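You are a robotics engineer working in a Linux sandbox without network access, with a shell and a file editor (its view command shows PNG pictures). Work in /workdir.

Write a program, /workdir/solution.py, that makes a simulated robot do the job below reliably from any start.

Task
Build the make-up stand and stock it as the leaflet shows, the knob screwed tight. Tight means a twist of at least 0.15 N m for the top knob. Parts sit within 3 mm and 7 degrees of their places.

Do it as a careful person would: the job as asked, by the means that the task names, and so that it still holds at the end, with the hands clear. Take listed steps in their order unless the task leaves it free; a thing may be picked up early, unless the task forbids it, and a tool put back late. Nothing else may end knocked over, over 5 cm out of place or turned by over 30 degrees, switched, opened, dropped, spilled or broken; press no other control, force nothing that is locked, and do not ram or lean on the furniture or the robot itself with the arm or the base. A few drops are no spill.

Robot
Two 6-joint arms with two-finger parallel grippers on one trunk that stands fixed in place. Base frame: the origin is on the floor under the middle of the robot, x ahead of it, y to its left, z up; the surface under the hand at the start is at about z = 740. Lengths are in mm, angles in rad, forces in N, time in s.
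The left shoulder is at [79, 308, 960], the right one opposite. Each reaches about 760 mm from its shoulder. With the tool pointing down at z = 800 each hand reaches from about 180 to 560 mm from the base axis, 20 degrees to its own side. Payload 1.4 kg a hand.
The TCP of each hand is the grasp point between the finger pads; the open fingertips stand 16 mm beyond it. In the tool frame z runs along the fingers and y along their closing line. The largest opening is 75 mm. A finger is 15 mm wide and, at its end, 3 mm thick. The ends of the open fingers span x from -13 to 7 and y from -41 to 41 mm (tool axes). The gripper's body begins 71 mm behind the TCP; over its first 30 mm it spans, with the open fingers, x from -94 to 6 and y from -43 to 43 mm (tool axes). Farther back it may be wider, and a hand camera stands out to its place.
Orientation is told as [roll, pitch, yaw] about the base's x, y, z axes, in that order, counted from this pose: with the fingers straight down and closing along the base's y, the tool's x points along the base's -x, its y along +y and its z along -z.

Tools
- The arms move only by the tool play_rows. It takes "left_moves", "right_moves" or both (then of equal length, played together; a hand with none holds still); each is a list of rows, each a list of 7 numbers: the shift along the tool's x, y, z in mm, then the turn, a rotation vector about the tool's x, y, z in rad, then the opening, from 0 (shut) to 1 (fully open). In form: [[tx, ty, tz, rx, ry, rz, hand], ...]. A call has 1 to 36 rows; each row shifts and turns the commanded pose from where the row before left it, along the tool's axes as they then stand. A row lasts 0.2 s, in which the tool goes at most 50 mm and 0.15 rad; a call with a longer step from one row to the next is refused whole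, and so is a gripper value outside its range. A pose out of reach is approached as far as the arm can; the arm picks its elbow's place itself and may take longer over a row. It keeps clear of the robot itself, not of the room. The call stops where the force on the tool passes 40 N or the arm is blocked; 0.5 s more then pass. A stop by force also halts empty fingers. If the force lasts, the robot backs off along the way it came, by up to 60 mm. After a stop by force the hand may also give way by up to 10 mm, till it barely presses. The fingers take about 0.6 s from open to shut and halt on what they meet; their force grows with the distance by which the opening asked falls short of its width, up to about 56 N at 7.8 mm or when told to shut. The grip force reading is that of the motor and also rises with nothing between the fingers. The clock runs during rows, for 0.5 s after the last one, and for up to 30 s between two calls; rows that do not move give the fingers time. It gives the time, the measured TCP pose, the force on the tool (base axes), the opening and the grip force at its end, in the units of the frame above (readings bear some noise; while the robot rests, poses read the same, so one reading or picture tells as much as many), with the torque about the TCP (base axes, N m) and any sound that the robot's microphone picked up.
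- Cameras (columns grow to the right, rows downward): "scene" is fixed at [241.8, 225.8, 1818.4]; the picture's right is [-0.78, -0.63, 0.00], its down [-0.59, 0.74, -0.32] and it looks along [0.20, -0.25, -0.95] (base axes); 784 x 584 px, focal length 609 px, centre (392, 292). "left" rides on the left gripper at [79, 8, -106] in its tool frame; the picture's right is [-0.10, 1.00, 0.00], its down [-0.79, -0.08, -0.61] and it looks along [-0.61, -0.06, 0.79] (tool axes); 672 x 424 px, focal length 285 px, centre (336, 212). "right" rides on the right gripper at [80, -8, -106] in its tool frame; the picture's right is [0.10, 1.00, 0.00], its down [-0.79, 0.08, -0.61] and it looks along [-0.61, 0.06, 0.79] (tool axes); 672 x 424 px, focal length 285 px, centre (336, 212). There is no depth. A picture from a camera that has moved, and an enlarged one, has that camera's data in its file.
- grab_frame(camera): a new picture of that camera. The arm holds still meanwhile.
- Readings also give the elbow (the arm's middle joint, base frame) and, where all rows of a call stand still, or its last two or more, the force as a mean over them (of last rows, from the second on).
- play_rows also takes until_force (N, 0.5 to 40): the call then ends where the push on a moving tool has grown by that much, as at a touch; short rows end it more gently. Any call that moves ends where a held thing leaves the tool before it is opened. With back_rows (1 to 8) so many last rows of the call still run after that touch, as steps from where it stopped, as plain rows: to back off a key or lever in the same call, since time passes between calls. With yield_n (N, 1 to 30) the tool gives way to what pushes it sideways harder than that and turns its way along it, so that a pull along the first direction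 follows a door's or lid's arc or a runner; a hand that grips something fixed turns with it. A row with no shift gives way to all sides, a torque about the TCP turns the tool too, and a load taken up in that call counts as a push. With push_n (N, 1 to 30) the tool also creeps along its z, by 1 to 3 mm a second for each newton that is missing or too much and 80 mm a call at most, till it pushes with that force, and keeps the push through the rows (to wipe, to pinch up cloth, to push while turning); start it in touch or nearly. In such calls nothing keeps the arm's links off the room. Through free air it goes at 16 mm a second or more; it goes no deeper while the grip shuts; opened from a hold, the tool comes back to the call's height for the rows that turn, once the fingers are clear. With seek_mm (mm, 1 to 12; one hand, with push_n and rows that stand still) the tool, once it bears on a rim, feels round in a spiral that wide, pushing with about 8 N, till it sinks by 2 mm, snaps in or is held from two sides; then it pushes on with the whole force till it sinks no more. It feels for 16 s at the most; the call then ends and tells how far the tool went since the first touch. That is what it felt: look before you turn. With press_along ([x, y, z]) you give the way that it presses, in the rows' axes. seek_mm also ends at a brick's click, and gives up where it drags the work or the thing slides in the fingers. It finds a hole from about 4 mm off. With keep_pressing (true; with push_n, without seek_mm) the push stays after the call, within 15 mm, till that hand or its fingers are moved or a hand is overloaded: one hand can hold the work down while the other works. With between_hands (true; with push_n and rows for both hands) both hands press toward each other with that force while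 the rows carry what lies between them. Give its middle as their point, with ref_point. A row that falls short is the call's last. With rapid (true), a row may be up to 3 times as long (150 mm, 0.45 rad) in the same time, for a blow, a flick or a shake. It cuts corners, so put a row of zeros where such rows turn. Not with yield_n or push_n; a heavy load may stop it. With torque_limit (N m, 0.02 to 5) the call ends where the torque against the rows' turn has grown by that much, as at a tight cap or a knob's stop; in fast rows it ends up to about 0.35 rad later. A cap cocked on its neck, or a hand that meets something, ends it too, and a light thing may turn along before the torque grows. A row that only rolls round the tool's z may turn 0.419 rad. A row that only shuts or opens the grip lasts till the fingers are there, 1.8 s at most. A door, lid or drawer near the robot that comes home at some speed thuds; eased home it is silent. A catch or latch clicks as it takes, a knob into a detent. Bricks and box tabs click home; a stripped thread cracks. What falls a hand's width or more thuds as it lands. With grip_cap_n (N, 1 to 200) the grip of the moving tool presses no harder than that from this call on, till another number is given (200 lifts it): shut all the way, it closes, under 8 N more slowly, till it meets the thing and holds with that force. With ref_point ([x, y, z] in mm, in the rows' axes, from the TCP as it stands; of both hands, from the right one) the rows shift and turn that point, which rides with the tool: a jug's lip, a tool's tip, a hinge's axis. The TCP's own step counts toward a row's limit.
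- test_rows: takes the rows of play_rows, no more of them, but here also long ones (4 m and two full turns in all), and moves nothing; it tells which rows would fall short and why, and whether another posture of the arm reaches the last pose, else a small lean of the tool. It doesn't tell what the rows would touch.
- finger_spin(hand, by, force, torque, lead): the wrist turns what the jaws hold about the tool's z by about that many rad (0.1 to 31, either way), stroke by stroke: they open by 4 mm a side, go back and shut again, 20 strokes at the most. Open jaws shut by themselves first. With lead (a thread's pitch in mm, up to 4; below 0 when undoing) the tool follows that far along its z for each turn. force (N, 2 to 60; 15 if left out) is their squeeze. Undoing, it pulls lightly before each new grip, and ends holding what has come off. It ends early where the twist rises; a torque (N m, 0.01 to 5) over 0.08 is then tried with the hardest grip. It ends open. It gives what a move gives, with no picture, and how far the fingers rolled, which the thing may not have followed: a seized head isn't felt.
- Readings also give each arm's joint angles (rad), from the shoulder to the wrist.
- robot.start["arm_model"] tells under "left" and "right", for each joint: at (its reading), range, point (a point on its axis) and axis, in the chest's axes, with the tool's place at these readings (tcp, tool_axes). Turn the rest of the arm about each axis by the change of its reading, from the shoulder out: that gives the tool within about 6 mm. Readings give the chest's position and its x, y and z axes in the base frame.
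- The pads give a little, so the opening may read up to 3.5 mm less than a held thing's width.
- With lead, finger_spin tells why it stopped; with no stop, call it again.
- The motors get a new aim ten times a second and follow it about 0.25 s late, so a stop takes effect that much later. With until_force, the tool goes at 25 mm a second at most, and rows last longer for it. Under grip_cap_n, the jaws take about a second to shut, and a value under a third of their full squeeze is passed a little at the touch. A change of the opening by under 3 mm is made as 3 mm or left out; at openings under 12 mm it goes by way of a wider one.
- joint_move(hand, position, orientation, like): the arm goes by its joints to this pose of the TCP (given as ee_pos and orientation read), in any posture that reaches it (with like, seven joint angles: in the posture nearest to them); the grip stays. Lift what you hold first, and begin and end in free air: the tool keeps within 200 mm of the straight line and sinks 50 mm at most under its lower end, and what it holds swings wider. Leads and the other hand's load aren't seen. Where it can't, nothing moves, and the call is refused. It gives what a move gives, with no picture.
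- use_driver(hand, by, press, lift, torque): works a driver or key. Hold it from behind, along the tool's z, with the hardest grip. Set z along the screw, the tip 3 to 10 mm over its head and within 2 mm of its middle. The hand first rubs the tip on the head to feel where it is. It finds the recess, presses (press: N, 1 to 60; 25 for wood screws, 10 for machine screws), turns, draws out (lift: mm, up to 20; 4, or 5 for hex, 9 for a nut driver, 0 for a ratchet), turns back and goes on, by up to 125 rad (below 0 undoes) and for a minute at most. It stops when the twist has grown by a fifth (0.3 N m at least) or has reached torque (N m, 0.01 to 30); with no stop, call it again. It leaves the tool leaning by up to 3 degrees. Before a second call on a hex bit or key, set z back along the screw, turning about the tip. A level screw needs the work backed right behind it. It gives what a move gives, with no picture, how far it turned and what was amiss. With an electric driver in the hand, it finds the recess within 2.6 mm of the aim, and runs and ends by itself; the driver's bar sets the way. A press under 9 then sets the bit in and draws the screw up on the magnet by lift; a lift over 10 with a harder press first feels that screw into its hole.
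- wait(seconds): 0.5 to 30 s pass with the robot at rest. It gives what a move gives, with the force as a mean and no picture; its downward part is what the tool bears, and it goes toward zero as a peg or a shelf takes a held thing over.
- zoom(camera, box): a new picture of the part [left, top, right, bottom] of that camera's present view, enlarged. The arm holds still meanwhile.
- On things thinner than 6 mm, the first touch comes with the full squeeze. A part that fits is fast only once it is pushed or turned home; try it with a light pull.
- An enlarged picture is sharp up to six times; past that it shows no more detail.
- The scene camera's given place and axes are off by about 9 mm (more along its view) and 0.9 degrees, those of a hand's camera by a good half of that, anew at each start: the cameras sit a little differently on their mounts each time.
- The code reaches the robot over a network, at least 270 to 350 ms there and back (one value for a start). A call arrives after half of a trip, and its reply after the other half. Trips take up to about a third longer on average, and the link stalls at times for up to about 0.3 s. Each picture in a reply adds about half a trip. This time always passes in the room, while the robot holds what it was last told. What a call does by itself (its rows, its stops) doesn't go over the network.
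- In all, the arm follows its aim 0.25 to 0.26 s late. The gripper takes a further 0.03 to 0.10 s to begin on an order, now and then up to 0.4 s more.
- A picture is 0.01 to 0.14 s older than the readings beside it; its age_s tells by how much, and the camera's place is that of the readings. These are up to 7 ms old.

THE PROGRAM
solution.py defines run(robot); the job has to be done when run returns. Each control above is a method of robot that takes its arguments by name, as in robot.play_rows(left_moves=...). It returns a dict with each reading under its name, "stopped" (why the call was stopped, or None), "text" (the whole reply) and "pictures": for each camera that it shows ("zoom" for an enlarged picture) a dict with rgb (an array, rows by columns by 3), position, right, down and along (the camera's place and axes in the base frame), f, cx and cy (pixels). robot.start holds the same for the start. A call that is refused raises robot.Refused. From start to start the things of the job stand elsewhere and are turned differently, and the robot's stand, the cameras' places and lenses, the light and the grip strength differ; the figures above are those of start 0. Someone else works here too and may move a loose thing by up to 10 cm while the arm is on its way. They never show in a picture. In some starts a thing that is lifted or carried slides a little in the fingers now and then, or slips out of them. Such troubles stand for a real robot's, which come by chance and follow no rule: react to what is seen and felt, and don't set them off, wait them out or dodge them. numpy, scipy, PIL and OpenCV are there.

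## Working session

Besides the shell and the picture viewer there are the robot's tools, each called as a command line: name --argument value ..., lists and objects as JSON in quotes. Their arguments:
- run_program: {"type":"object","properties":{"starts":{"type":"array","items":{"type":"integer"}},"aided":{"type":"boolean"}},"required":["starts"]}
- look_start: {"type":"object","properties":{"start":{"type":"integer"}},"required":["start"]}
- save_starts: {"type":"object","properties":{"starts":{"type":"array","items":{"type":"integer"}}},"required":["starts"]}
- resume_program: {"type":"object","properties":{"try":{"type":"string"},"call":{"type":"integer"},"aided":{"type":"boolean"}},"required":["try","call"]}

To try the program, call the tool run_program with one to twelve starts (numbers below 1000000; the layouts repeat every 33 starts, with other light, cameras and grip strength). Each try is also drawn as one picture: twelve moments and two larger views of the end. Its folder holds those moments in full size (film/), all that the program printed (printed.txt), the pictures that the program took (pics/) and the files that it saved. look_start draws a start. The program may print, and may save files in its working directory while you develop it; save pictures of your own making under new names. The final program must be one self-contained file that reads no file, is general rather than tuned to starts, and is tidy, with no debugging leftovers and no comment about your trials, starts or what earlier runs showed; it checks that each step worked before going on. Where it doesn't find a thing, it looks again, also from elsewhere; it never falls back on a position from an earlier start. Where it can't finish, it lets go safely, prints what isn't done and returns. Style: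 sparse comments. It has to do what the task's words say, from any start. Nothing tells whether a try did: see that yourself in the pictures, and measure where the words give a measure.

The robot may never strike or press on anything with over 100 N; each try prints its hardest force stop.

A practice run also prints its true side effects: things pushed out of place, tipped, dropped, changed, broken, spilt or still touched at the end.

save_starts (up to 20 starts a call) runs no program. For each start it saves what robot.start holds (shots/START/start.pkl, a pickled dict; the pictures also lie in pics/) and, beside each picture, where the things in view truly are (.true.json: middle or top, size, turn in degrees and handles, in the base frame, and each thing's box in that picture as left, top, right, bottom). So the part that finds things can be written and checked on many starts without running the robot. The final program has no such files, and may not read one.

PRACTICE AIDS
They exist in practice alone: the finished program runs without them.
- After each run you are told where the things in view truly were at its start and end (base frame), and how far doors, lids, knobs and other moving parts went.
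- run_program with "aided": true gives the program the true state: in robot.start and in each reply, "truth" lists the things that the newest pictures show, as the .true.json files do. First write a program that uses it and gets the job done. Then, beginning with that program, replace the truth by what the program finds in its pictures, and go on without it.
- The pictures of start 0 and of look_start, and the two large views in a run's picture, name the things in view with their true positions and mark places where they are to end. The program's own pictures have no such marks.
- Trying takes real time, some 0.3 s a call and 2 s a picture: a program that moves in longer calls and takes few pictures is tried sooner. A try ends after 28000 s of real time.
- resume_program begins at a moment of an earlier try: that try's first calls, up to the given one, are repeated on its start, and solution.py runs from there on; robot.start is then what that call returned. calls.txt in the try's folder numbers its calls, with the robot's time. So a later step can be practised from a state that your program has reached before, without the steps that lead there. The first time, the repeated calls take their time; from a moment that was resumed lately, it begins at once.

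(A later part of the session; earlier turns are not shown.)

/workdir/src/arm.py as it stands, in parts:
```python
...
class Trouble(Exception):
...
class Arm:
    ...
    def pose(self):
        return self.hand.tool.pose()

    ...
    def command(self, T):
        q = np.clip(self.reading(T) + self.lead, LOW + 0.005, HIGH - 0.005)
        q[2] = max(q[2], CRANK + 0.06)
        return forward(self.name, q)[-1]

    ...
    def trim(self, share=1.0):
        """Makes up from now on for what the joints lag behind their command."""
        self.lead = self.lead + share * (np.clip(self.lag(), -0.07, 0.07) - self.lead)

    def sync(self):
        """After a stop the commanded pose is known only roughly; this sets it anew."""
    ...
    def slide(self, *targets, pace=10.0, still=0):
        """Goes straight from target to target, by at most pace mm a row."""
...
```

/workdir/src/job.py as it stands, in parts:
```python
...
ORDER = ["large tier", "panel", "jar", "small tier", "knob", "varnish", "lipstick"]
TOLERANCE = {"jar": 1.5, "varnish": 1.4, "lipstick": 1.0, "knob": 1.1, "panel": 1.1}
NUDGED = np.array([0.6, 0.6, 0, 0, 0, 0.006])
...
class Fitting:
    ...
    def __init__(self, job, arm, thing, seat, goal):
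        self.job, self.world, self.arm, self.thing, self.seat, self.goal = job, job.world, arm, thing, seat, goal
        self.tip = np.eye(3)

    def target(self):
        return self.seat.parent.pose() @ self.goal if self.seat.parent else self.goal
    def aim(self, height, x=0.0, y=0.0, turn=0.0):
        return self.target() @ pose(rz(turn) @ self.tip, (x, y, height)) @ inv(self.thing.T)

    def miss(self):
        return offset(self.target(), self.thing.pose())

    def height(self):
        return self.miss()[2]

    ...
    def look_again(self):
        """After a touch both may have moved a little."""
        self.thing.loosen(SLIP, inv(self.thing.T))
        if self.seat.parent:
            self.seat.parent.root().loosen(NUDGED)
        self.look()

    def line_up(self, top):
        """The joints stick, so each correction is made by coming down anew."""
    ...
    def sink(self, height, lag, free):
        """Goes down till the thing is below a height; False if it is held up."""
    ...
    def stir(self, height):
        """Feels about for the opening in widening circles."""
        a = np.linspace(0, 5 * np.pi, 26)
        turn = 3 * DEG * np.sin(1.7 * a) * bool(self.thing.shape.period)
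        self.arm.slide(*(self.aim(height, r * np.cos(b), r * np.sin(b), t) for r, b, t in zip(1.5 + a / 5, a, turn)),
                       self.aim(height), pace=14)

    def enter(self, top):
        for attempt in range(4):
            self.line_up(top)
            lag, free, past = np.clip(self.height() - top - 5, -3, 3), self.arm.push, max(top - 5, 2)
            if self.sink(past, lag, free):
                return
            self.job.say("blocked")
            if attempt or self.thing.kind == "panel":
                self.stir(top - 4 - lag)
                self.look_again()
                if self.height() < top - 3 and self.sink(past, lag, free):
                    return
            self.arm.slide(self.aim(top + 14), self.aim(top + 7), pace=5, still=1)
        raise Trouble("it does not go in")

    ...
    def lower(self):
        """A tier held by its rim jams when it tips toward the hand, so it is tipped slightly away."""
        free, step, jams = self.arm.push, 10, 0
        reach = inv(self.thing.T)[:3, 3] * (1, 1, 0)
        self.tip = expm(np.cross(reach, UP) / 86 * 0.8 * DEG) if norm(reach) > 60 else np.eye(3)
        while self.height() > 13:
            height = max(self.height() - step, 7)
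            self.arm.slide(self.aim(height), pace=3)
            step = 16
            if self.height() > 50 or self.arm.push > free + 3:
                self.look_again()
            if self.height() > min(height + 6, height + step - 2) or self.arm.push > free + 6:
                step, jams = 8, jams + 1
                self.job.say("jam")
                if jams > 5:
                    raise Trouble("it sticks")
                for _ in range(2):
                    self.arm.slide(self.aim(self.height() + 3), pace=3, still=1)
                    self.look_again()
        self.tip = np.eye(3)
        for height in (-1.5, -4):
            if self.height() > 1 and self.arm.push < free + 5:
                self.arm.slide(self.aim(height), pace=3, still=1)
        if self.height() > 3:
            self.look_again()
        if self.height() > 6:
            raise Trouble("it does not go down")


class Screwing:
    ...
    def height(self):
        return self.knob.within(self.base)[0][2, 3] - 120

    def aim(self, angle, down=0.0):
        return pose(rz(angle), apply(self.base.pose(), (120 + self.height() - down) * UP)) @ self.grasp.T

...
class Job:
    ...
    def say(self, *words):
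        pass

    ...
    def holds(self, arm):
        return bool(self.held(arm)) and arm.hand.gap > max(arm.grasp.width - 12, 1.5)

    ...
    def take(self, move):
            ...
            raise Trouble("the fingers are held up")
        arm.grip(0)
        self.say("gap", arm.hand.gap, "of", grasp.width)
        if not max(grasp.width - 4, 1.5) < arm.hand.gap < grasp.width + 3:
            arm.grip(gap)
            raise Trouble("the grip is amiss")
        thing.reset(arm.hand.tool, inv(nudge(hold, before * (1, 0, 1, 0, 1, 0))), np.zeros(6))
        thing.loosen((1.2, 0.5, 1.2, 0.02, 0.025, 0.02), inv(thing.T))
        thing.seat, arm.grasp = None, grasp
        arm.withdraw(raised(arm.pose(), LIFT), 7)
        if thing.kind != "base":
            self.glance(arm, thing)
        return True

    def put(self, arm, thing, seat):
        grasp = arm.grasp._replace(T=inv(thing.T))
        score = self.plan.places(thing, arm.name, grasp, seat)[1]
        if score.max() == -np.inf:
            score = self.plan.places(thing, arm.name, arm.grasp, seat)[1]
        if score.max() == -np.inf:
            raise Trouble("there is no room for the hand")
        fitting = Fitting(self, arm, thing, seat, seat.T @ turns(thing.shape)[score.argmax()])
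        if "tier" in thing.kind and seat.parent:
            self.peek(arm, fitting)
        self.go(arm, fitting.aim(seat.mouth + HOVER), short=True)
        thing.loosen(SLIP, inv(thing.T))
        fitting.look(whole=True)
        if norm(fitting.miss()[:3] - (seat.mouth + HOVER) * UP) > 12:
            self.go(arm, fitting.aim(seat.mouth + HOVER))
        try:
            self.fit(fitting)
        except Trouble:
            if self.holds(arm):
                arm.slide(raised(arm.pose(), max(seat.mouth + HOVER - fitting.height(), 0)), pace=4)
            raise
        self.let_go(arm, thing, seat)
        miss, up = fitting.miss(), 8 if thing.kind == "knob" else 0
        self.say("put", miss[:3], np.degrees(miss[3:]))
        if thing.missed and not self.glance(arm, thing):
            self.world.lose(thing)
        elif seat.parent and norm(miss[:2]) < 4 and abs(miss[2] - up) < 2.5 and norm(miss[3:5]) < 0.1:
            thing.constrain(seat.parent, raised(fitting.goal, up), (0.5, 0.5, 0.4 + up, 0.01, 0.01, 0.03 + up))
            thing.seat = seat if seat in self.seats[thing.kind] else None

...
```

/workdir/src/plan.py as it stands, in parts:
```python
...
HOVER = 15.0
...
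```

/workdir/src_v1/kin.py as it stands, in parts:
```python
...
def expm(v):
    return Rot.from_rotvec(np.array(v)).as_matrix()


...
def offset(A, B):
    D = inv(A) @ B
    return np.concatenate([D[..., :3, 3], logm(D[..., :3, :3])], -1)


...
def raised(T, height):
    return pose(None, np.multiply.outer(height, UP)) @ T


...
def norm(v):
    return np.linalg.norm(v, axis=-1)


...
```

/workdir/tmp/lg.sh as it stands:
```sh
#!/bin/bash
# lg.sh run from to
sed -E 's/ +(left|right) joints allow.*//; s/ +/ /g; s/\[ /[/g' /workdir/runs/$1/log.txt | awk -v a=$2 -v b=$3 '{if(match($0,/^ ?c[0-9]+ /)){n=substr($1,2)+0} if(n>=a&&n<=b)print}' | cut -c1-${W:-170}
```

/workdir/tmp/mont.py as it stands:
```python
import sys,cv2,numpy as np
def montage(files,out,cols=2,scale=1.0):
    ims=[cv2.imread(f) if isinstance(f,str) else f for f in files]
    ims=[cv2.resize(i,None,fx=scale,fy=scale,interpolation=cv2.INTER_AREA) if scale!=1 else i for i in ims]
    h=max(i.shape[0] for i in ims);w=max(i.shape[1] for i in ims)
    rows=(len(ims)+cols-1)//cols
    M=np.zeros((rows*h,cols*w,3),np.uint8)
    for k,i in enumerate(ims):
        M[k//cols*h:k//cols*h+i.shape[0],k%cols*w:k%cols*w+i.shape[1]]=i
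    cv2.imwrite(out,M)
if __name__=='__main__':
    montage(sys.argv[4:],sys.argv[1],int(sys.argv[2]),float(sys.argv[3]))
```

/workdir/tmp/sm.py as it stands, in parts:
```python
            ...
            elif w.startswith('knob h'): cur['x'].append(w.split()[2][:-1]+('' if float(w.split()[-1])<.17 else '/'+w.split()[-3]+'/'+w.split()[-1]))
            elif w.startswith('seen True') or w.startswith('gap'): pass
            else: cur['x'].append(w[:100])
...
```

```bash
cd /workdir; W=150 tmp/lg.sh 023_start12 62 182 | grep -v "^ p\|CHECK" | sed -E 's/ tz [-0-9.]+ gap.*//; s/ play l//' | awk '{printf "%s%s", $0, (/^##/?"\n":" |")}' | cut -c1-250
```

```text
 c63 t118 n16 [463.4 373.2 856.8] F [-0.2 -0.6 1.5] |## c64 t118 seen True [-0.6 0.3 0.3]
 c65 t120 n5 [460.7 384.7 835.6] F [-0.5 -0.9 2.7] | c67 t123 n5 [458. 400.1 808.7] F [-2.6 -2. 1.2] |## c67 t123 at grasp [-0.4 0.8 0.4] [0.1 0.1 -0.5]
 c68 t124 n1 [458. 400.1 808. ] F [-3.7 -0.9 3. ] |## c68 t124 gap 4.0 of 5
 c69 t126 n7 [451.9 399.2 830.9] F [0.6 -0.6 -4.1] | c71 t132 n20 [585.7 81.4 866.7] F [-11.6 5.1 -0.8] |## c72 t132 look True True [-4.8 32.3 46.4] [0.1 1. 8.8]
 c73 t135 n5 [591.5 49.9 855.2] F [-8.6 5.2 -0.5] | c74 t137 n6 [584.2 52. 838.7] F [7. -3.4 -0.2] | c75 t139 n7 [587.7 48.6 839.9] F [-1.4 1.5 -2.7] |## c76 t139 look False True [-1.5 1.6 17.8] [0.5 0.4 -0.4]
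 c77 t142 n7 [588. 48.1 843.4] F [-2.5 2.2 -2.5] |## c78 t142 look False True [0.7 0. 23.1] [0.1 -0.1 -0.4]
 c79 t145 n6 [586.5 48.7 835.7] F [8.3 -3.4 8.7] |## c80 t145 look False True [-2.7 1. 14.6] [0.3 0.5 -0.6]
## c80 t145 blocked
 c81 t154 n36 [586.6 44.2 837.3] F [-12.1 6.2 0.1] | c82 t155 n2 [592.3 44. 837.7] F [8.7 -5.1 5.2] |## c83 t155 look True True [4.2 -5.6 15.9] [-0.8 -1. 1.9]
 c84 t158 n7 [587.8 48.3 843.7] F [11. -6.6 -1.1] | c85 t160 n6 [589.5 48.3 845.4] F [3.6 -2. -0.9] |## c86 t160 look False True [-0.6 -1.1 22.8] [0.1 -0. -0.3]
 c87 t163 n6 [590.4 50.1 842.1] F [11. -6.7 -0.4] |## c88 t163 look False True [-0.8 1.1 18.5] [0.2 0.3 -0.1]
 c89 t166 n7 [591. 49.4 846. ] F [5.2 -2.9 1.2] |## c90 t166 look False True [1. 0.5 23.8] [0.1 -0.1 -0. ]
 c91 t168 n6 [589.7 49.9 841.8] F [12. -5.8 -0.3] |## c92 t168 look False True [-0.8 1.3 19. ] [0.2 0.2 -0. ]
 c93 t171 n7 [589.1 48.8 843.1] F [12.3 -5.4 0.1] |## c94 t171 look False True [-0.9 1.3 20.1] [0.2 0.1 -0. ]
 c95 t174 n6 [590.7 47.7 846.7] F [-1.3 0.2 -0.5] |## c96 t174 look False True [1.4 0.1 24.1] [-0.1 -0.2 -0. ]
 c97 t177 n7 [588.2 48.9 836.3] F [7.6 -4.1 9.5] |## c98 t177 look False True [-0.5 0.9 14.9] [-0.1 -0.2 -0. ]
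## c98 t177 blocked
 c99 t186 n36 [588.8 45. 837.8] F [-3.8 1.4 -0.1] | c100 t187 n2 [593.2 45.1 838.2] F [4. -2.1 2.6] |## c101 t187 look False True [5.6 -4. 16. ] [-0.7 -1.4 0.7]
 c102 t190 n8 [590.9 46.9 852.1] F [-11.9 4.9 0. ] | c103 t192 n6 [589.3 49.5 842. ] F [2.7 -2.4 1.4] |## c104 t192 look False True [-0.8 -0.1 20.1] [0.1 0.1 -0.2]
 c105 t195 n5 [588.2 50.4 835.3] F [6.2 -3.4 11. ] |## c106 t195 look False True [-2. 0.5 14.8] [0.1 0.1 -0.5]
## c106 t195 blocked
 c107 t204 n36 [588.1 48.9 831.7] F [-4.5 1.9 -1.7] | c108 t205 n2 [591.3 50.3 834.8] F [3.2 -1.7 1.2] |## c109 t205 look False True [1.5 0. 12.9] [-0.3 -0.4 -0.9]
 c110 t207 n4 [591. 48.2 831.4] F [-11.7 6.5 -0.6] |## c111 t207 look False True [2.2 -0.5 9.9] [-0.3 -0.3 -0.8]
 c112 t210 n5 [590.4 48.5 820.7] F [7.4 -2.8 6.3] | c113 t211 n1 [586.8 50.5 813.6] F [-2.1 1.2 -3.1] | c114 t213 n8 [563.6 52.9 853.7] F [10.8 -4.6 -0.8] |## c115 t213 put [1.5 -0.8 -0.8] [-0.3 -0. -0.6]
## c116 t213 MOVE panel [490.5 412.3] left lean 28 score 32 to [538.1 105.8 757.8]
 c117 t221 n20 [499.3 385.3 857.2] F [0.7 -0.3 1.3] |## c118 t221 seen True [-0. 0.7 -0.1]
 c119 t223 n4 [496.1 393.1 836.8] F [0. -1.7 2.1] | c121 t225 n5 [493.3 409.4 808.9] F [-1. -0.7 2.4] |## c121 t225 at grasp [-1.2 -0.1 0.7] [0. -0.1 -0.9]
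 c122 t227 n1 [493. 409.2 808.8] F [-2.7 -0.2 4.2] |## c122 t227 gap 4.1 of 5
 c123 t229 n7 [487.7 408.4 830.6] F [1.5 -0.1 -3.7] | c125 t238 n33 [524.6 103.9 887.5] F [-10.3 2.7 -1.6] |## c126 t238 look True True [-9.1 -19.5 64.4] [-0.8 1. 0.7]
 c127 t241 n4 [545. 98.9 858.5] F [-11.8 2.6 -1.3] | c128 t243 n6 [535.9 99.3 840.2] F [11.1 -2.9 2.1] | c129 t245 n8 [544.1 93.8 846.3] F [7.7 -1.1 1.2] |## c130 t245 look True True [1.4 1.6 22.2] [0.6 -0.5 -0.2]
 c131 t248 n6 [546. 94.2 849.6] F [0.9 -0.6 1.4] | c132 t250 n6 [541.3 95.3 841. ] F [0.3 0.1 -1.2] |## c133 t250 look True True [0.2 -2.4 17. ] [-0.2 -0.2 -0.2]
 c134 t253 n7 [544.2 93.4 849.5] F [2. -0.8 0.4] | c135 t255 n6 [544.3 95. 847.1] F [-7.6 1.1 -0.4] |## c136 t255 look True True [1.7 1.1 23.5] [0.3 -0.3 -0.4]
 c137 t258 n6 [541.6 96.4 842.2] F [7.4 -1.7 0.6] |## c138 t258 look True True [0.3 -2.4 18.4] [-0.3 -0.1 -0.3]
 c139 t261 n7 [543.4 96.6 844.9] F [5.9 -1.4 0.9] |## c140 t261 look True True [0.6 -0.6 21.3] [0. -0.1 -0.3]
 c141 t264 n6 [541.9 97.8 838.5] F [6.7 -2. 11.2] |## c142 t264 look True True [0.4 -2.3 15.6] [-0.2 -0.1 0.1]
## c142 t264 blocked
 c143 t272 n36 [543.2 99.6 837. ] F [-11.1 2.8 -0.9] | c144 t273 n1 [542.9 97.8 836.9] F [-12. 2.9 -0.2] |## c145 t273 look True True [-1.2 -0.4 13.5] [-0.4 -0.4 0. ]
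 c146 t276 n7 [542.5 95.7 846.5] F [2.8 0.4 -1. ] | c147 t278 n6 [541.4 97.8 843.4] F [9.3 -1.8 -0.3] |## c148 t278 look True True [-1.5 -1.7 19.6] [-0.1 -0.1 -0.2]
 c149 t282 n7 [543.7 96.4 848.4] F [3.1 -0.4 1.6] |## c150 t282 look True True [-1.5 2.3 25.1] [0.7 0.3 0.1]
 c151 t284 n6 [542.8 96. 847.5] F [-1.9 0.8 1.7] |## c152 t284 look True True [-0.5 1.1 24.3] [0.4 0.3 0.1]
 c153 t287 n6 [543.1 95.6 845.7] F [0. 1. 1.9] |## c154 t287 look True True [-0.4 1.6 22.9] [0.4 0.3 0.1]
 c155 t290 n6 [542.3 96.9 843.8] F [-0.8 -0.4 1.7] |## c156 t290 look True True [-1.2 -0.5 20.7] [-0.2 0.5 0.1]
 c157 t292 n6 [541.7 97. 840.8] F [5.1 -0.9 -0.4] |## c158 t292 look True True [-1.7 -1.1 17.2] [-0.3 0.7 0.1]
 c159 t295 n7 [541.1 97.1 841.4] F [11.2 -2.3 -0.2] |## c160 t295 look True True [-0.9 -2.3 17.7] [-0.5 0.4 0. ]
 c161 t298 n7 [542. 96.8 843.8] F [12.3 -2.7 -0.4] |## c162 t298 look True True [0.2 -1.6 19.7] [-0.2 -0. -0. ]
 c163 t301 n5 [541.1 97.5 839.6] F [7. -1.9 8.4] |## c164 t301 look True True [0.3 -2.6 16.4] [-0.3 -0.1 -0. ]
## c164 t301 blocked
 c165 t309 n36 [547.2 97.4 839.1] F [-2.7 1.8 -1. ] | c166 t310 n1 [546.1 96.2 841.4] F [-2.1 1.5 1.1] |## c167 t310 look True True [0.7 6.6 18. ] [0.9 -1.1 -0.3]
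 c168 t314 n7 [538.8 95.4 846.7] F [5.3 -0.8 -2.1] | c169 t316 n6 [542.5 95.2 849.9] F [-0.3 1.1 2.5] | c170 t317 n5 [537.3 98. 840.7] F [3.7 -1.4 2.2] |## c171 t317 look True True [-2.4 -3.9 17.3] [-0.5 0.2 -0. ]
 c172 t320 n7 [541.5 96. 846.5] F [0.2 1.4 2.5] |## c173 t320 look True True [-0.3 1.9 23.6] [0.2 -0. -0.1]
 c174 t323 n6 [539.6 95.7 842.7] F [5.7 -0.2 0.6] |## c175 t323 look True True [-0.8 -0.8 19.2] [-0.2 0.3 -0.3]
 c176 t326 n5 [539.7 96.3 831.6] F [4.8 -1.3 1.1] |## c177 t326 look True True [-1. -0.2 8.1] [0.1 0.4 -0.6]
 c178 t328 n6 [539.5 96.6 823.6] F [1.9 -0.6 6.5] | c179 t330 n1 [540.5 96.8 820.1] F [3.7 -0.6 0.8] | c180 t332 n8 [534.3 122.9 857.2] F [1.2 -1.5 -3.6] |## c181 t332 put [-0.8 -0.1 0.7] [-0. 0.6 0.6]
## c182 t332 MOVE panel [526. 421.1] left lean 15 score 33 to [488.9 56.7 758.1]
```

```bash
cd /workdir; cat > tmp/lc.sh <<'E'
#!/bin/bash
# compact log: lc.sh run from to
W=400 /workdir/tmp/lg.sh $1 $2 $3 | grep -v "^ p\|CHECK" | sed -E 's/ tz [-0-9.]+ gap [0-9.]+ [-0-9.]+//; s/ play [lr]//; s/ t[0-9]+ / /; s/## c[0-9]+/##/; s/True/T/g; s/False/F/g; s/ n[0-9]+ \[[^]]*\]//' | awk '{printf "%s%s", $0, (/^##/?"\n":"|")}' | cut -c1-${W:-200}
E
chmod +x tmp/lc.sh; tmp/lc.sh 023_start1 21 76; grep "^  p" runs/023_start1/log.txt | sed -n 14,22p | cut -c1-150
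```

```text
 c22 F [-0.5 0.7 2.8] |## seen T [2.1 0.3 -0.6]
 c24 F [-4.5 -0.2 1.5] | c26 F [-4.3 -1.3 2.7] |## at grasp [-0.2 1.6 -0.5] [-0.1 0.2 -0.5]
 c27 F [-7.5 -1.9 3. ] |## gap 3.5 of 4
 c28 F [1.3 0. -6.6] | c30 F [-10.5 7.7 -4.9] |## look T T [5.4 -113.1 145.6] [0.7 0.1 -2.4]
 c32 F [-0.3 -0.9 -4.6] |## look T F [-1.8 6. 128. ] [1.2 0.8 0.8]
 c34 F [3.4 -1.5 0.3] |## look T F [0.3 -1. 125.3] [0. 0. 0.1]
 c36 F [4.8 -2. 0.5] |## look T F [-0.2 -0. 122.4] [0. 0.1 0.1]
 c38 F [0.1 -0.6 1.5] |## look T F [0.3 -0.1 111.8] [-0.1 -0.1 0.1]
 c40 F [-3. 0.9 -0.8] |## look T F [-0.4 0.2 107. ] [-0. -0. -0.1]
 c42 F [-0.3 1.4 5.2] |## look T F [-1.1 -2.3 100.4] [-1.7 -0.4 -0.8]
## blocked
 c44 F [-0.6 0.3 0.4] | c45 F [-2.6 1.4 0.3] | c46 F [5.1 -1.1 -0.5] |## look T F [0.5 0.2 103.9] [1.2 0.3 0.4]
 c48 F [3.6 -2. -0.3] | c49 F [5.4 -1.7 0.1] |## look T F [0.6 1.1 106.5] [0.4 0.1 0.5]
 c51 F [5.3 -1.4 -0.1] |## look T F [0.6 0.6 106.6] [0.3 -0.1 0.4]
 c53 F [2.4 -1.8 3.5] |## look T F [-0.7 -1.8 100.8] [-1.6 -0.3 -0.2]
 c55 F [-3.6 2.8 4.8] |## look T F [-1. -2.6 99.7] [-1.9 -0.4 -0.3]
## blocked
 c57 F [7.4 -3. -1.7] | c58 F [-8.3 3.1 -2.1] |## look T F [0.9 0.5 99.3] [0.9 -0.2 0.7]
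 c60 F [3.1 -2.2 -0.2] |## look T F [0.4 0.5 96. ] [0.2 -0.1 0.6]
 c62 F [0.1 0.2 1. ] |## look T T [0.1 0.3 87.7] [0.5 -0.1 0.4]
 c64 F [-0.6 0.6 1.1] |## look T T [-0.2 0.2 73.5] [0.5 -0.1 0.5]
 c66 F [-0.7 0.1 0.3] |## look T T [-1.3 0.6 59.9] [0.6 0. -0.8]
 c68 F [-7.2 2.7 -1.3] | c69 F [-0.7 0.1 1. ] | c70 F [-2.1 0.9 0.6] | c71 F [-0.4 0.1 1.7] | c72 F [2. -0.6 1.6] | c73 F [2. -1.1 1. ] | c74 F [6. -1.5 -3. ] |## put [-1.2 0.2 0.6] [-0.1 -0. -0.7]
## MOVE panel [484.7 456.3] left lean 28 score 33 to [482.7 -0.3 758.2]
  p12 scene f1456 lar:0.82/600/s1/d3.0 rac:0.79/215/s1/d1.8 bas:0.77/166/s0/d0.3 kno:0.97/38/s0/d0.3 jar:0.88/88/s0/d1.3 jar:0.87/95/s0/d1.4 jar:0.81/
  p13 left f285 lar:0.96/600/s13/d5.1 rac:0.95/240/s1/d0.9 pan:0.95/21/s0/d0.1 pan:0.86/42/s0/d0.1 pan:1.00/49/s0/d0.1 pan:0.98/49/s0/d0.1 jar:1.00/15
  p14 left f413 lar:0.94/569/s6/d2.7
  p15 left f374 lar*:0.92/472/s6/d4.4
  p16 left f285 lar*:0.90/469/s0/d0.2 rac:1.00/33/s3/d4.3 bas:0.70/187/s4/d3.0 jar:0.85/97/s6/d4.7 var:0.79/19/s0/d0.2
  p17 left f285 lar*:0.89/469/s0/d0.1 rac:0.98/211/s2/d2.1 bas:0.67/27/s1/d1.1 pan:1.00/49/s0/d0.2 pan:0.98/50/s0/d0.2 pan:0.92/26/s0/d0.1 jar:0.88/96
  p18 left f401 lar*:0.89/474/s0/d0.0 bas:0.79/28/s6/d2.8
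  p19 left f401 lar*:0.91/474/s0/d0.0 bas:0.75/28/s3/d2.0
  p20 left f401 lar*:0.91/474/s0/d0.1 bas:0.76/29/s4/d2.4
```

```bash
cd /workdir/tmp; python mont.py a.png 2 1.0 ../runs/023_start1/ov/016.jpg ../runs/023_start1/ov/019.jpg ../runs/023_start1/ov/021.jpg ../runs/023_start1/ov/022.jpg; grep "^  p" ../runs/023_start1/log.txt | sed -n 23,30p | cut -c1-150
```

```text
  p21 left f401 lar*:0.91/474/s0/d0.0 bas:0.67/30/s4/d2.4
  p22 left f401 lar*:0.94/469/s10/d2.2 bas:0.69/32/s2/d2.3
  p23 left f398 lar*:0.92/471/s41/d1.8 bas:0.77/30/s5/d3.1 lar*:0.92/471/s41/d1.8 lar*:0.92/471/s0/d1.8
  p24 left f401 lar*:0.92/472/s1/d0.2 bas:0.83/29/s3/d2.6
  p25 left f401 lar*:0.91/472/s0/d0.1 bas:0.79/29/s3/d2.5
  p26 left f401 lar*:0.92/469/s6/d1.9 bas:0.71/31/s4/d3.1
  p27 left f398 lar*:0.91/469/s1/d0.6 bas:0.61/33/s4/d3.3
  p28 left f397 lar*:0.92/472/s8/d2.2 bas:0.75/32/s10/d5.7
```

View /workdir/tmp/a.png

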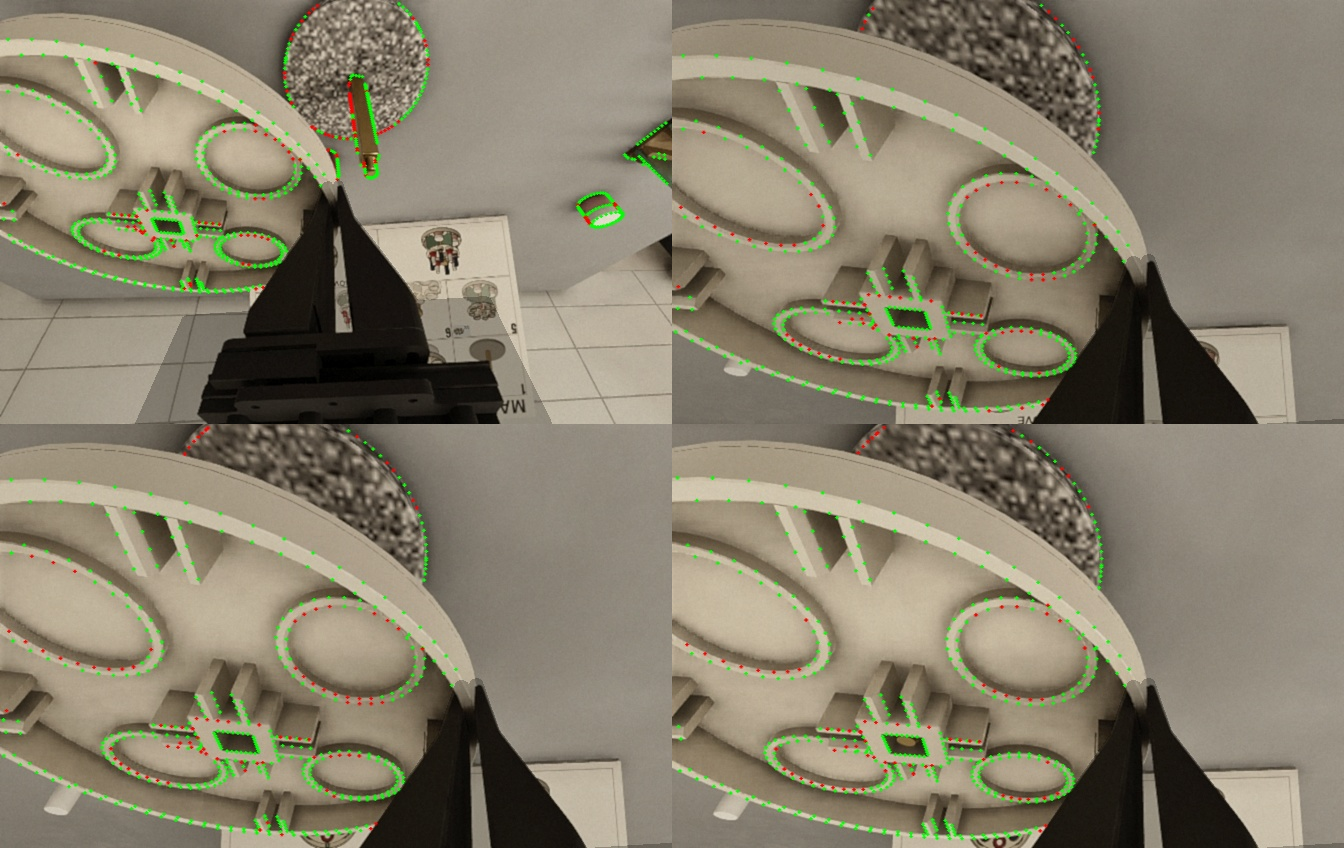

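```bash
cd /workdir; for r in 022_start4 022_start6 023_start1 023_start12; do echo $r; grep -oE "^  p[0-9]+ |[a-z]+\*:[0-9./]+s[0-9]+/d[0-9.]+" runs/$r/log.txt | awk '/^  p/{p=$1;next}{split($1,a,"/");s=substr(a[3],2)+0;d=substr(a[4],2)+0; if(d>3||s>15)printf "%s:%s ",p,$1}'; echo; done
cd src; python - <<'E'
def sub(f,a,b):
    s=open(f).read();assert s.count(a)==1,(f,a,s.count(a));open(f,'w').write(s.replace(a,b))
sub('job.py','thing.seat, arm.grasp = None, grasp\n','thing.seat, arm.grasp = None, grasp._replace(T=hold)\n')
sub('arm.py','''behind their command."""
''','''behind their command."""
        if self.push > 13:
            raise Trouble("something is in the way")
''')
sub('job.py','''            if self.holds(arm):
                arm.slide(raised(arm.pose(), max(seat.mouth + HOVER - fitting.height(), 0)), pace=4)
''','''            if self.holds(arm):
                arm.lead = np.zeros(6)
                arm.slide(raised(arm.pose(), max(seat.mouth + 2 * HOVER - fitting.height(), HOVER)), pace=4)
''')
sub('job.py','''        self.tip = np.eye(3)

    def target''','''        self.bias, self.outward = pose(), 0.0
        if thing.kind == "panel" and seat.parent and seat.parent.kind != "rack":
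            self.outward = np.sign(goal[:3, 0] @ goal[:3, 3])
            self.bias = pose(ry(self.outward * 3.5 * DEG), (-1.5 * self.outward, 0, 2))

    def target''')
sub('job.py','pose(rz(turn) @ self.tip, (x, y, height)) @ inv(self.thing.T)','pose(rz(turn), (x, y, height)) @ self.bias @ inv(self.thing.T)')
sub('job.py','return offset(self.target(), self.thing.pose())','return offset(self.target(), self.thing.pose() @ inv(self.bias))')
sub('job.py','''    def enter(self, top):
        for attempt in range(4):
            self.line_up(top)
            lag, free, past = np.clip(self.height() - top - 5, -3, 3), self.arm.push, max(top - 5, 2)
            if self.sink(past, lag, free):
                return
            self.job.say("blocked")
            if attempt or self.thing.kind == "panel":
                self.stir(top - 4 - lag)
                self.look_again()
                if self.height() < top - 3 and self.sink(past, lag, free):
                    return
''','''    def feel(self, top, past, lag):
        """A panel goes in with its outer corner first, and slides along its slot till the inner one is off the hub."""
        shift = np.zeros(2)
        for across in (0, 0, 1, -1, 1.5, -1.5):
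            on_rim = self.height() > top - 2.5
            way = np.array([self.outward * (-1.5 if on_rim else 4.5), across]) - self.miss()[:2]
            shift += way * np.minimum(1.5, 4.5 / (norm(way) + 0.01))
            shift *= min(1, 13 / (norm(shift) + 0.01))
            self.arm.slide(self.aim(past - lag - (0 if on_rim else 1.5), *shift), pace=1.3)
            self.job.say("feel", shift, self.miss()[:3])
            if self.height() < past + 0.7:
                self.arm.slide(self.aim(past - lag - 3, *shift / 2), pace=3)
                return

    def enter(self, top):
        for attempt in range(5):
            self.line_up(top)
            lag, free, past = np.clip(self.height() - top - 5, -3, 3), self.arm.push, max(top - 5 - 3.5 * abs(self.outward), 2)
            if self.sink(past, lag, free):
                return
            self.job.say("blocked")
            if attempt or self.thing.shape.period:
                if self.thing.kind == "panel":
                    self.feel(top, past, lag)
                else:
                    self.stir(top - 4 - lag)
                self.look_again()
                if self.height() < past + 2.5 and self.sink(past, lag, free):
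                    return
''')
sub('job.py','''        self.tip = expm(np.cross(reach, UP) / 86 * 0.8 * DEG) if norm(reach) > 60 else np.eye(3)
''','''        self.bias = pose(expm(np.cross(reach, UP) / 86 * 0.8 * DEG * (norm(reach) > 60)))
''')
sub('job.py','''        self.tip = np.eye(3)
        for height in''','''        self.bias = pose()
        for height in''')
sub('job.py','"panel": 1.1}','"panel": 1.3}')
E
grep -n "tip" job.py
```

```text
022_start4
p15:lar*:0.81/401/s4/d4.0 
022_start6

023_start1
p15:lar*:0.92/472/s6/d4.4 p23:lar*:0.92/471/s41/d1.8 p23:lar*:0.92/471/s41/d1.8 
023_start12
p15:lar*:0.89/453/s5/d4.3 
134:        """A tier held by its rim jams when it tips toward the hand, so it is tipped slightly away."""
```

```bash
cd /workdir/src; python - <<'E'
def sub(f,a,b):
    s=open(f).read();assert s.count(a)==1,(f,a,s.count(a));open(f,'w').write(s.replace(a,b))
sub('job.py','self.aim(past - lag - (0 if on_rim else 1.5), *shift)','self.aim(min(self.height(), top) - 4.5 - lag, *shift)')
sub('job.py','''                self.arm.slide(self.aim(past - lag - 3, *shift / 2), pace=3)
''','')
E
cd ..
```

```text
(no output)
```

run_program --starts '[14,19]'

```text
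start 14: the program ran to its end; ended at 782 s after 401 calls; force stops 0; side effects: mo jar2 on the floor; picture: runs/024_start14/film.png
truly, at the start (base frame, mm): large tier middle [564.0, 234.0, 750.0], turned 170.0 degrees; small tier middle [523.0, -115.0, 753.0], turned 179.0 degrees; divider panel middle [375.0, 411.0, 786.0], turned -99.0 degrees; night cream jar middle [628.0, 386.0, 759.0], turned -177.0 degrees; nail varnish bottle middle [660.0, 36.0, 774.0], turned 90.0 degrees; navy lipstick middle [437.0, -312.0, 776.0], turned 9.0 degrees; divider panel middle [412.0, 405.0, 786.0], turned -99.0 degrees; night cream jar middle [376.0, 305.0, 759.0], turned 17.0 degrees; nail varnish bottle middle [388.0, -202.0, 774.0], turned -58.0 degrees; navy lipstick middle [332.0, -222.0, 776.0], turned 14.0 degrees; divider panel middle [450.0, 399.0, 786.0], turned -99.0 degrees; night cream jar middle [387.0, 80.0, 759.0], turned 97.0 degrees; nail varnish bottle middle [483.0, -288.0, 774.0], turned -32.0 degrees; navy lipstick middle [411.0, -153.0, 776.0], turned -46.0 degrees; divider panel middle [487.0, 393.0, 786.0], turned -99.0 degrees; night cream jar middle [384.0, -59.0, 759.0], turned 157.0 degrees
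truly, at the end (base frame, mm): large tier middle [476.0, 49.0, 764.0], turned -86.0 degrees; small tier middle [523.0, -115.0, 753.0], turned 179.0 degrees; divider panel middle [479.0, 1.0, 796.0], turned -86.0 degrees; night cream jar middle [438.0, 6.0, 777.0], turned -164.0 degrees; nail varnish bottle middle [660.0, 36.0, 774.0], turned 90.0 degrees; navy lipstick middle [437.0, -312.0, 776.0], turned 9.0 degrees; divider panel middle [427.0, 46.0, 796.0], turned -176.0 degrees; night cream jar middle [434.0, 85.0, 777.0], turned -73.0 degrees; nail varnish bottle middle [388.0, -202.0, 774.0], turned -58.0 degrees; navy lipstick middle [332.0, -222.0, 776.0], turned 14.0 degrees; divider panel middle [524.0, 52.0, 796.0], turned -176.0 degrees; nail varnish bottle middle [483.0, -288.0, 774.0], turned -32.0 degrees; navy lipstick middle [411.0, -153.0, 776.0], turned -46.0 degrees; divider panel middle [472.0, 98.0, 796.0], turned -86.0 degrees; night cream jar middle [517.0, 13.0, 777.0], turned -102.0 degrees; nail varnish bottle middle [314.0, 188.0, 774.0], turned -26.0 degrees
src/job.py", line 557, in build
    self.fill(kind)
    ~~~~~~~~~^^^^^^
  File "/workdir/src/job.py", line 549, in fill
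    raise Trouble(f"{kind}: {trouble}")
arm.Trouble: jar: it is not to be found

missing ['jar'] seated 8 real 1113 401 184

start 19: the program ran to its end; ended at 1392 s after 706 calls; force stops 0; side effects: none; picture: runs/024_start19/film.png
truly, at the start (base frame, mm): large tier middle [574.0, 247.0, 750.0], turned -96.0 degrees; small tier middle [573.0, -156.0, 753.0], turned -63.0 degrees; divider panel middle [443.0, 399.0, 786.0], turned -92.0 degrees; night cream jar middle [421.0, 274.0, 759.0], turned -21.0 degrees; nail varnish bottle middle [591.0, 26.0, 774.0], turned 170.0 degrees; navy lipstick middle [525.0, -312.0, 776.0], turned -154.0 degrees; divider panel middle [480.0, 397.0, 786.0], turned -92.0 degrees; night cream jar middle [692.0, 414.0, 759.0], turned 162.0 degrees; nail varnish bottle middle [342.0, 5.0, 774.0], turned 15.0 degrees; navy lipstick middle [398.0, -315.0, 776.0], turned 76.0 degrees; divider panel middle [518.0, 396.0, 786.0], turned -92.0 degrees; night cream jar middle [355.0, 202.0, 759.0], turned -142.0 degrees; nail varnish bottle middle [587.0, -320.0, 774.0], turned -84.0 degrees; navy lipstick middle [481.0, -335.0, 776.0], turned -17.0 degrees; divider panel middle [556.0, 394.0, 786.0], turned -92.0 degrees; night cream jar middle [348.0, 114.0, 759.0], turned 68.0 degrees
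truly, at the end (base frame, mm): large tier middle [472.0, 23.0, 764.0], turned -19.0 degrees; small tier middle [472.0, 23.0, 847.0], turned -112.0 degrees; divider panel middle [456.0, -21.0, 796.0], turned -109.0 degrees; night cream jar middle [448.0, 73.0, 777.0], turned -93.0 degrees; nail varnish bottle middle [522.0, 4.0, 872.0], turned -127.0 degrees; navy lipstick middle [493.0, -25.0, 874.0], turned -125.0 degrees; night cream jar middle [423.0, -1.0, 777.0], turned 177.0 degrees; nail varnish bottle middle [491.0, 73.0, 872.0], turned 48.0 degrees; navy lipstick middle [423.0, 2.0, 874.0], turned 99.0 degrees; divider panel middle [427.0, 39.0, 796.0], turned 161.0 degrees; night cream jar middle [496.0, -26.0, 777.0], turned -87.0 degrees; nail varnish bottle middle [422.0, 43.0, 872.0], turned -33.0 degrees; navy lipstick middle [451.0, 73.0, 874.0], turned 0.0 degrees; divider panel middle [488.0, 70.0, 796.0], turned -109.0 degrees; nail varnish bottle middle [452.0, -25.0, 872.0], turned -70.0 degrees; navy lipstick middle [521.0, 44.0, 874.0], turned 79.0 degrees
The stand is built and stocked, and its knob is tight.
missing [] seated 19 real 2328 706 254
```

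```bash
cd /workdir; sed -i "s/elif w.startswith('seen True')/elif w.startswith('feel'): cur['x'].append('f')\n            elif w.startswith('seen True')/" tmp/sm.py; python tmp/sm.py 024_start14 024_start19 | cut -c1-300
```

```text
== 024_start14
c21 t65 large l15:35 looks 10 blind 0 nostand 8 gr 1 Fz 9 put [-1.9 0.6 0.4] [-0. -0.1 -0.9]
c59 t121 panel l28:33 looks 4 blind 3 nostand 0 gr 3 Fz 6 put [ 1.1 -2.9 0.4] [-0.6 -0.1 -0. ]
c84 t168 panel l28:34 looks 3 blind 1 nostand 0 gr 1 Fz 6 put [ 0.6 -0.8 0.9] [ 0.1 0.4 -0.4]
c106 t208 panel l15:35 looks 5 blind 0 nostand 0 gr 1 Fz 5 put [ 1.7 -0.9 0.2] [-0.4 -0.5 -1.2]
c130 t248 panel l15:36 looks 4 blind 0 nostand 0 gr 1 Fz 5 put [ 1.9 -0.5 0.2] [ 0.2 -0.7 0.1]
c153 t288 jar l49:32 looks 3 blind 0 nostand 0 gr 3 Fz 8 put [1.4 1.5 0.4] [-0.2 -0.1 -0.1]
c174 t327 jar r49:33 looks 3 blind 0 nostand 0 gr 2 Fz 6 put [2. 0.8 0.2] [ 0.2 -0.1 0. ]
c196 t368 base l42:30 looks 0 blind 0 nostand 0 gr 2 Fz 9
c213 t415 jar l49:30 looks 0 blind 0 nostand 0 gr 1 Fz 4 <c222 stopped in row 5 (left hand): the held thing left the tool; the commanded pose is now the measured one heard: thud> TROUBLE stopped in row 5 (left hand): the held thing left the tool; the commanded pose is now the me
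Traceback (most recent call last):
arm.Trouble: it is not to be found
Traceback (most recent call last):
arm.Trouble: jar: it is not to be found
c249 t488 jar l42:30 looks 4 blind 0 nostand 0 gr 1 Fz 6 put [1.3 1.3 0.4] [-0.1 -0.1 -0.3] TROUBLE it is not to be found TROUBLE it is not to be found TROUBLE it is not to be found TROUBLE it is not to be found TROUBLE it is not to be found
== 024_start19
c21 t64 large l25:35 looks 11 blind 0 nostand 6 gr 1 Fz 3 put [-1.2 -0.3 -0. ] [0. 0.1 1. ]
c61 t122 panel l28:33 looks 6 blind 4 nostand 0 gr 2 Fz 9 blocked f put [0.8 0.2 0. ] [ 0.1 -0.3 -0.5]
c88 t166 panel l15:34 looks 15 blind 0 nostand 0 gr 2 Fz 15 blocked f f f f f f blocked f f f f f f put [3. 0.1 0.2] [-0.1 -0.2 -0.3]
c147 t259 panel l15:34 looks 7 blind 0 nostand 0 gr 1 Fz 18 TROUBLE no free way blocked f f f f f f put [0.1 0.5 0.3] [-0.2 -0.4 -0. ]
c187 t330 panel l15:34 looks 4 blind 0 nostand 0 gr 2 Fz 2 TROUBLE no free way put [-1.2 0.2 0.3] [ 0.2 -0.2 -0.1]
c215 t386 panel l28:33 looks 3 blind 2 nostand 0 gr 1 Fz 8 put [ 0.5 -1.4 -0.3] [-0.6 0. -0.2]
c236 t432 panel l15:35 looks 5 blind 0 nostand 0 gr 2 Fz 4 put [ 2. -0.4 -0.3] [ 0.1 -0.6 0. ]
c262 t478 jar l42:32 looks 3 blind 0 nostand 0 gr 2 Fz 7 put [0.9 0.9 0.7] [ 0.1 -0.1 0. ]
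c282 t513 jar r49:33 looks 4 blind 0 nostand 0 gr 2 Fz 6 put [1.2 1.9 0.1] [ 0.2 -0.2 -0. ]
c304 t555 base r42:30 looks 0 blind 0 nostand 0 gr 2 Fz 3
c320 t593 jar l0:29 looks 5 blind 5 nostand 0 gr 1 Fz 4 put [ 1.7 1. -0.2] [-0.4 -1.2 0.3]
c345 t640 jar l42:32 looks 4 blind 0 nostand 0 gr 1 Fz 5 put [1.4 0.4 0.7] [-0. -0.1 -0.3]
c366 t673 small r35:33 looks 6 blind 0 nostand 3 gr 2 Fz 6 put [ 0. -0.5 0.8] [-0. -0. -0.2]
c395 t722 knob r25:34 looks 4 blind 0 nostand 0 gr 1 Fz 7 put [-0.9 -0.1 8.4] [ -0.4 0.4 -46.6] 8.0 7.8 7.5 7.1 6.7 6.3 5.8 5.5 5.0 4.5 4.0 3.4 3.0 2.4 1.9 1.4 1.2/88.7/0.52 1.1/68.4/0.52 1.4
c530 t1077 varni l49:30 looks 4 blind 1 nostand 0 gr 2 Fz 4 put [ 0.4 -0. -1.3] [0.5 0.2 0.1]
c554 t1119 varni r15:37 looks 4 blind 0 nostand 0 gr 1 Fz 3 put [-0.1 0.9 -0.9] [-0.2 0.6 0. ]
c576 t1157 varni r25:37 looks 3 blind 0 nostand 0 gr 1 Fz 7 put [-0.6 0.3 -0.6] [-0.2 1. 0.2]
c596 t1190 varni l25:37 looks 3 blind 0 nostand 0 gr 2 Fz 6 put [ 0.1 0.8 -0.4] [0.6 0.4 0.2]
c618 t1231 lipst r34:35 looks 4 blind 0 nostand 0 gr 2 Fz 3 put [ 2.1 0.8 -0.6] [ 0.2 -0.6 -0.1]
c643 t1278 lipst l25:36 looks 3 blind 0 nostand 0 gr 1 Fz 3 put [ 0.6 -1.8 -0.9] [-0. 0. 0.]
c664 t1318 lipst r15:36 looks 3 blind 0 nostand 0 gr 1 Fz 7 put [ 0.5 -1.3 -1.2] [-0.8 -0.1 -0.2]
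c685 t1355 lipst r25:37 looks 3 blind 0 nostand 0 gr 1 Fz 3 put [ 1. -0.3 -0.8] [-0.4 0.3 -0.3]
```

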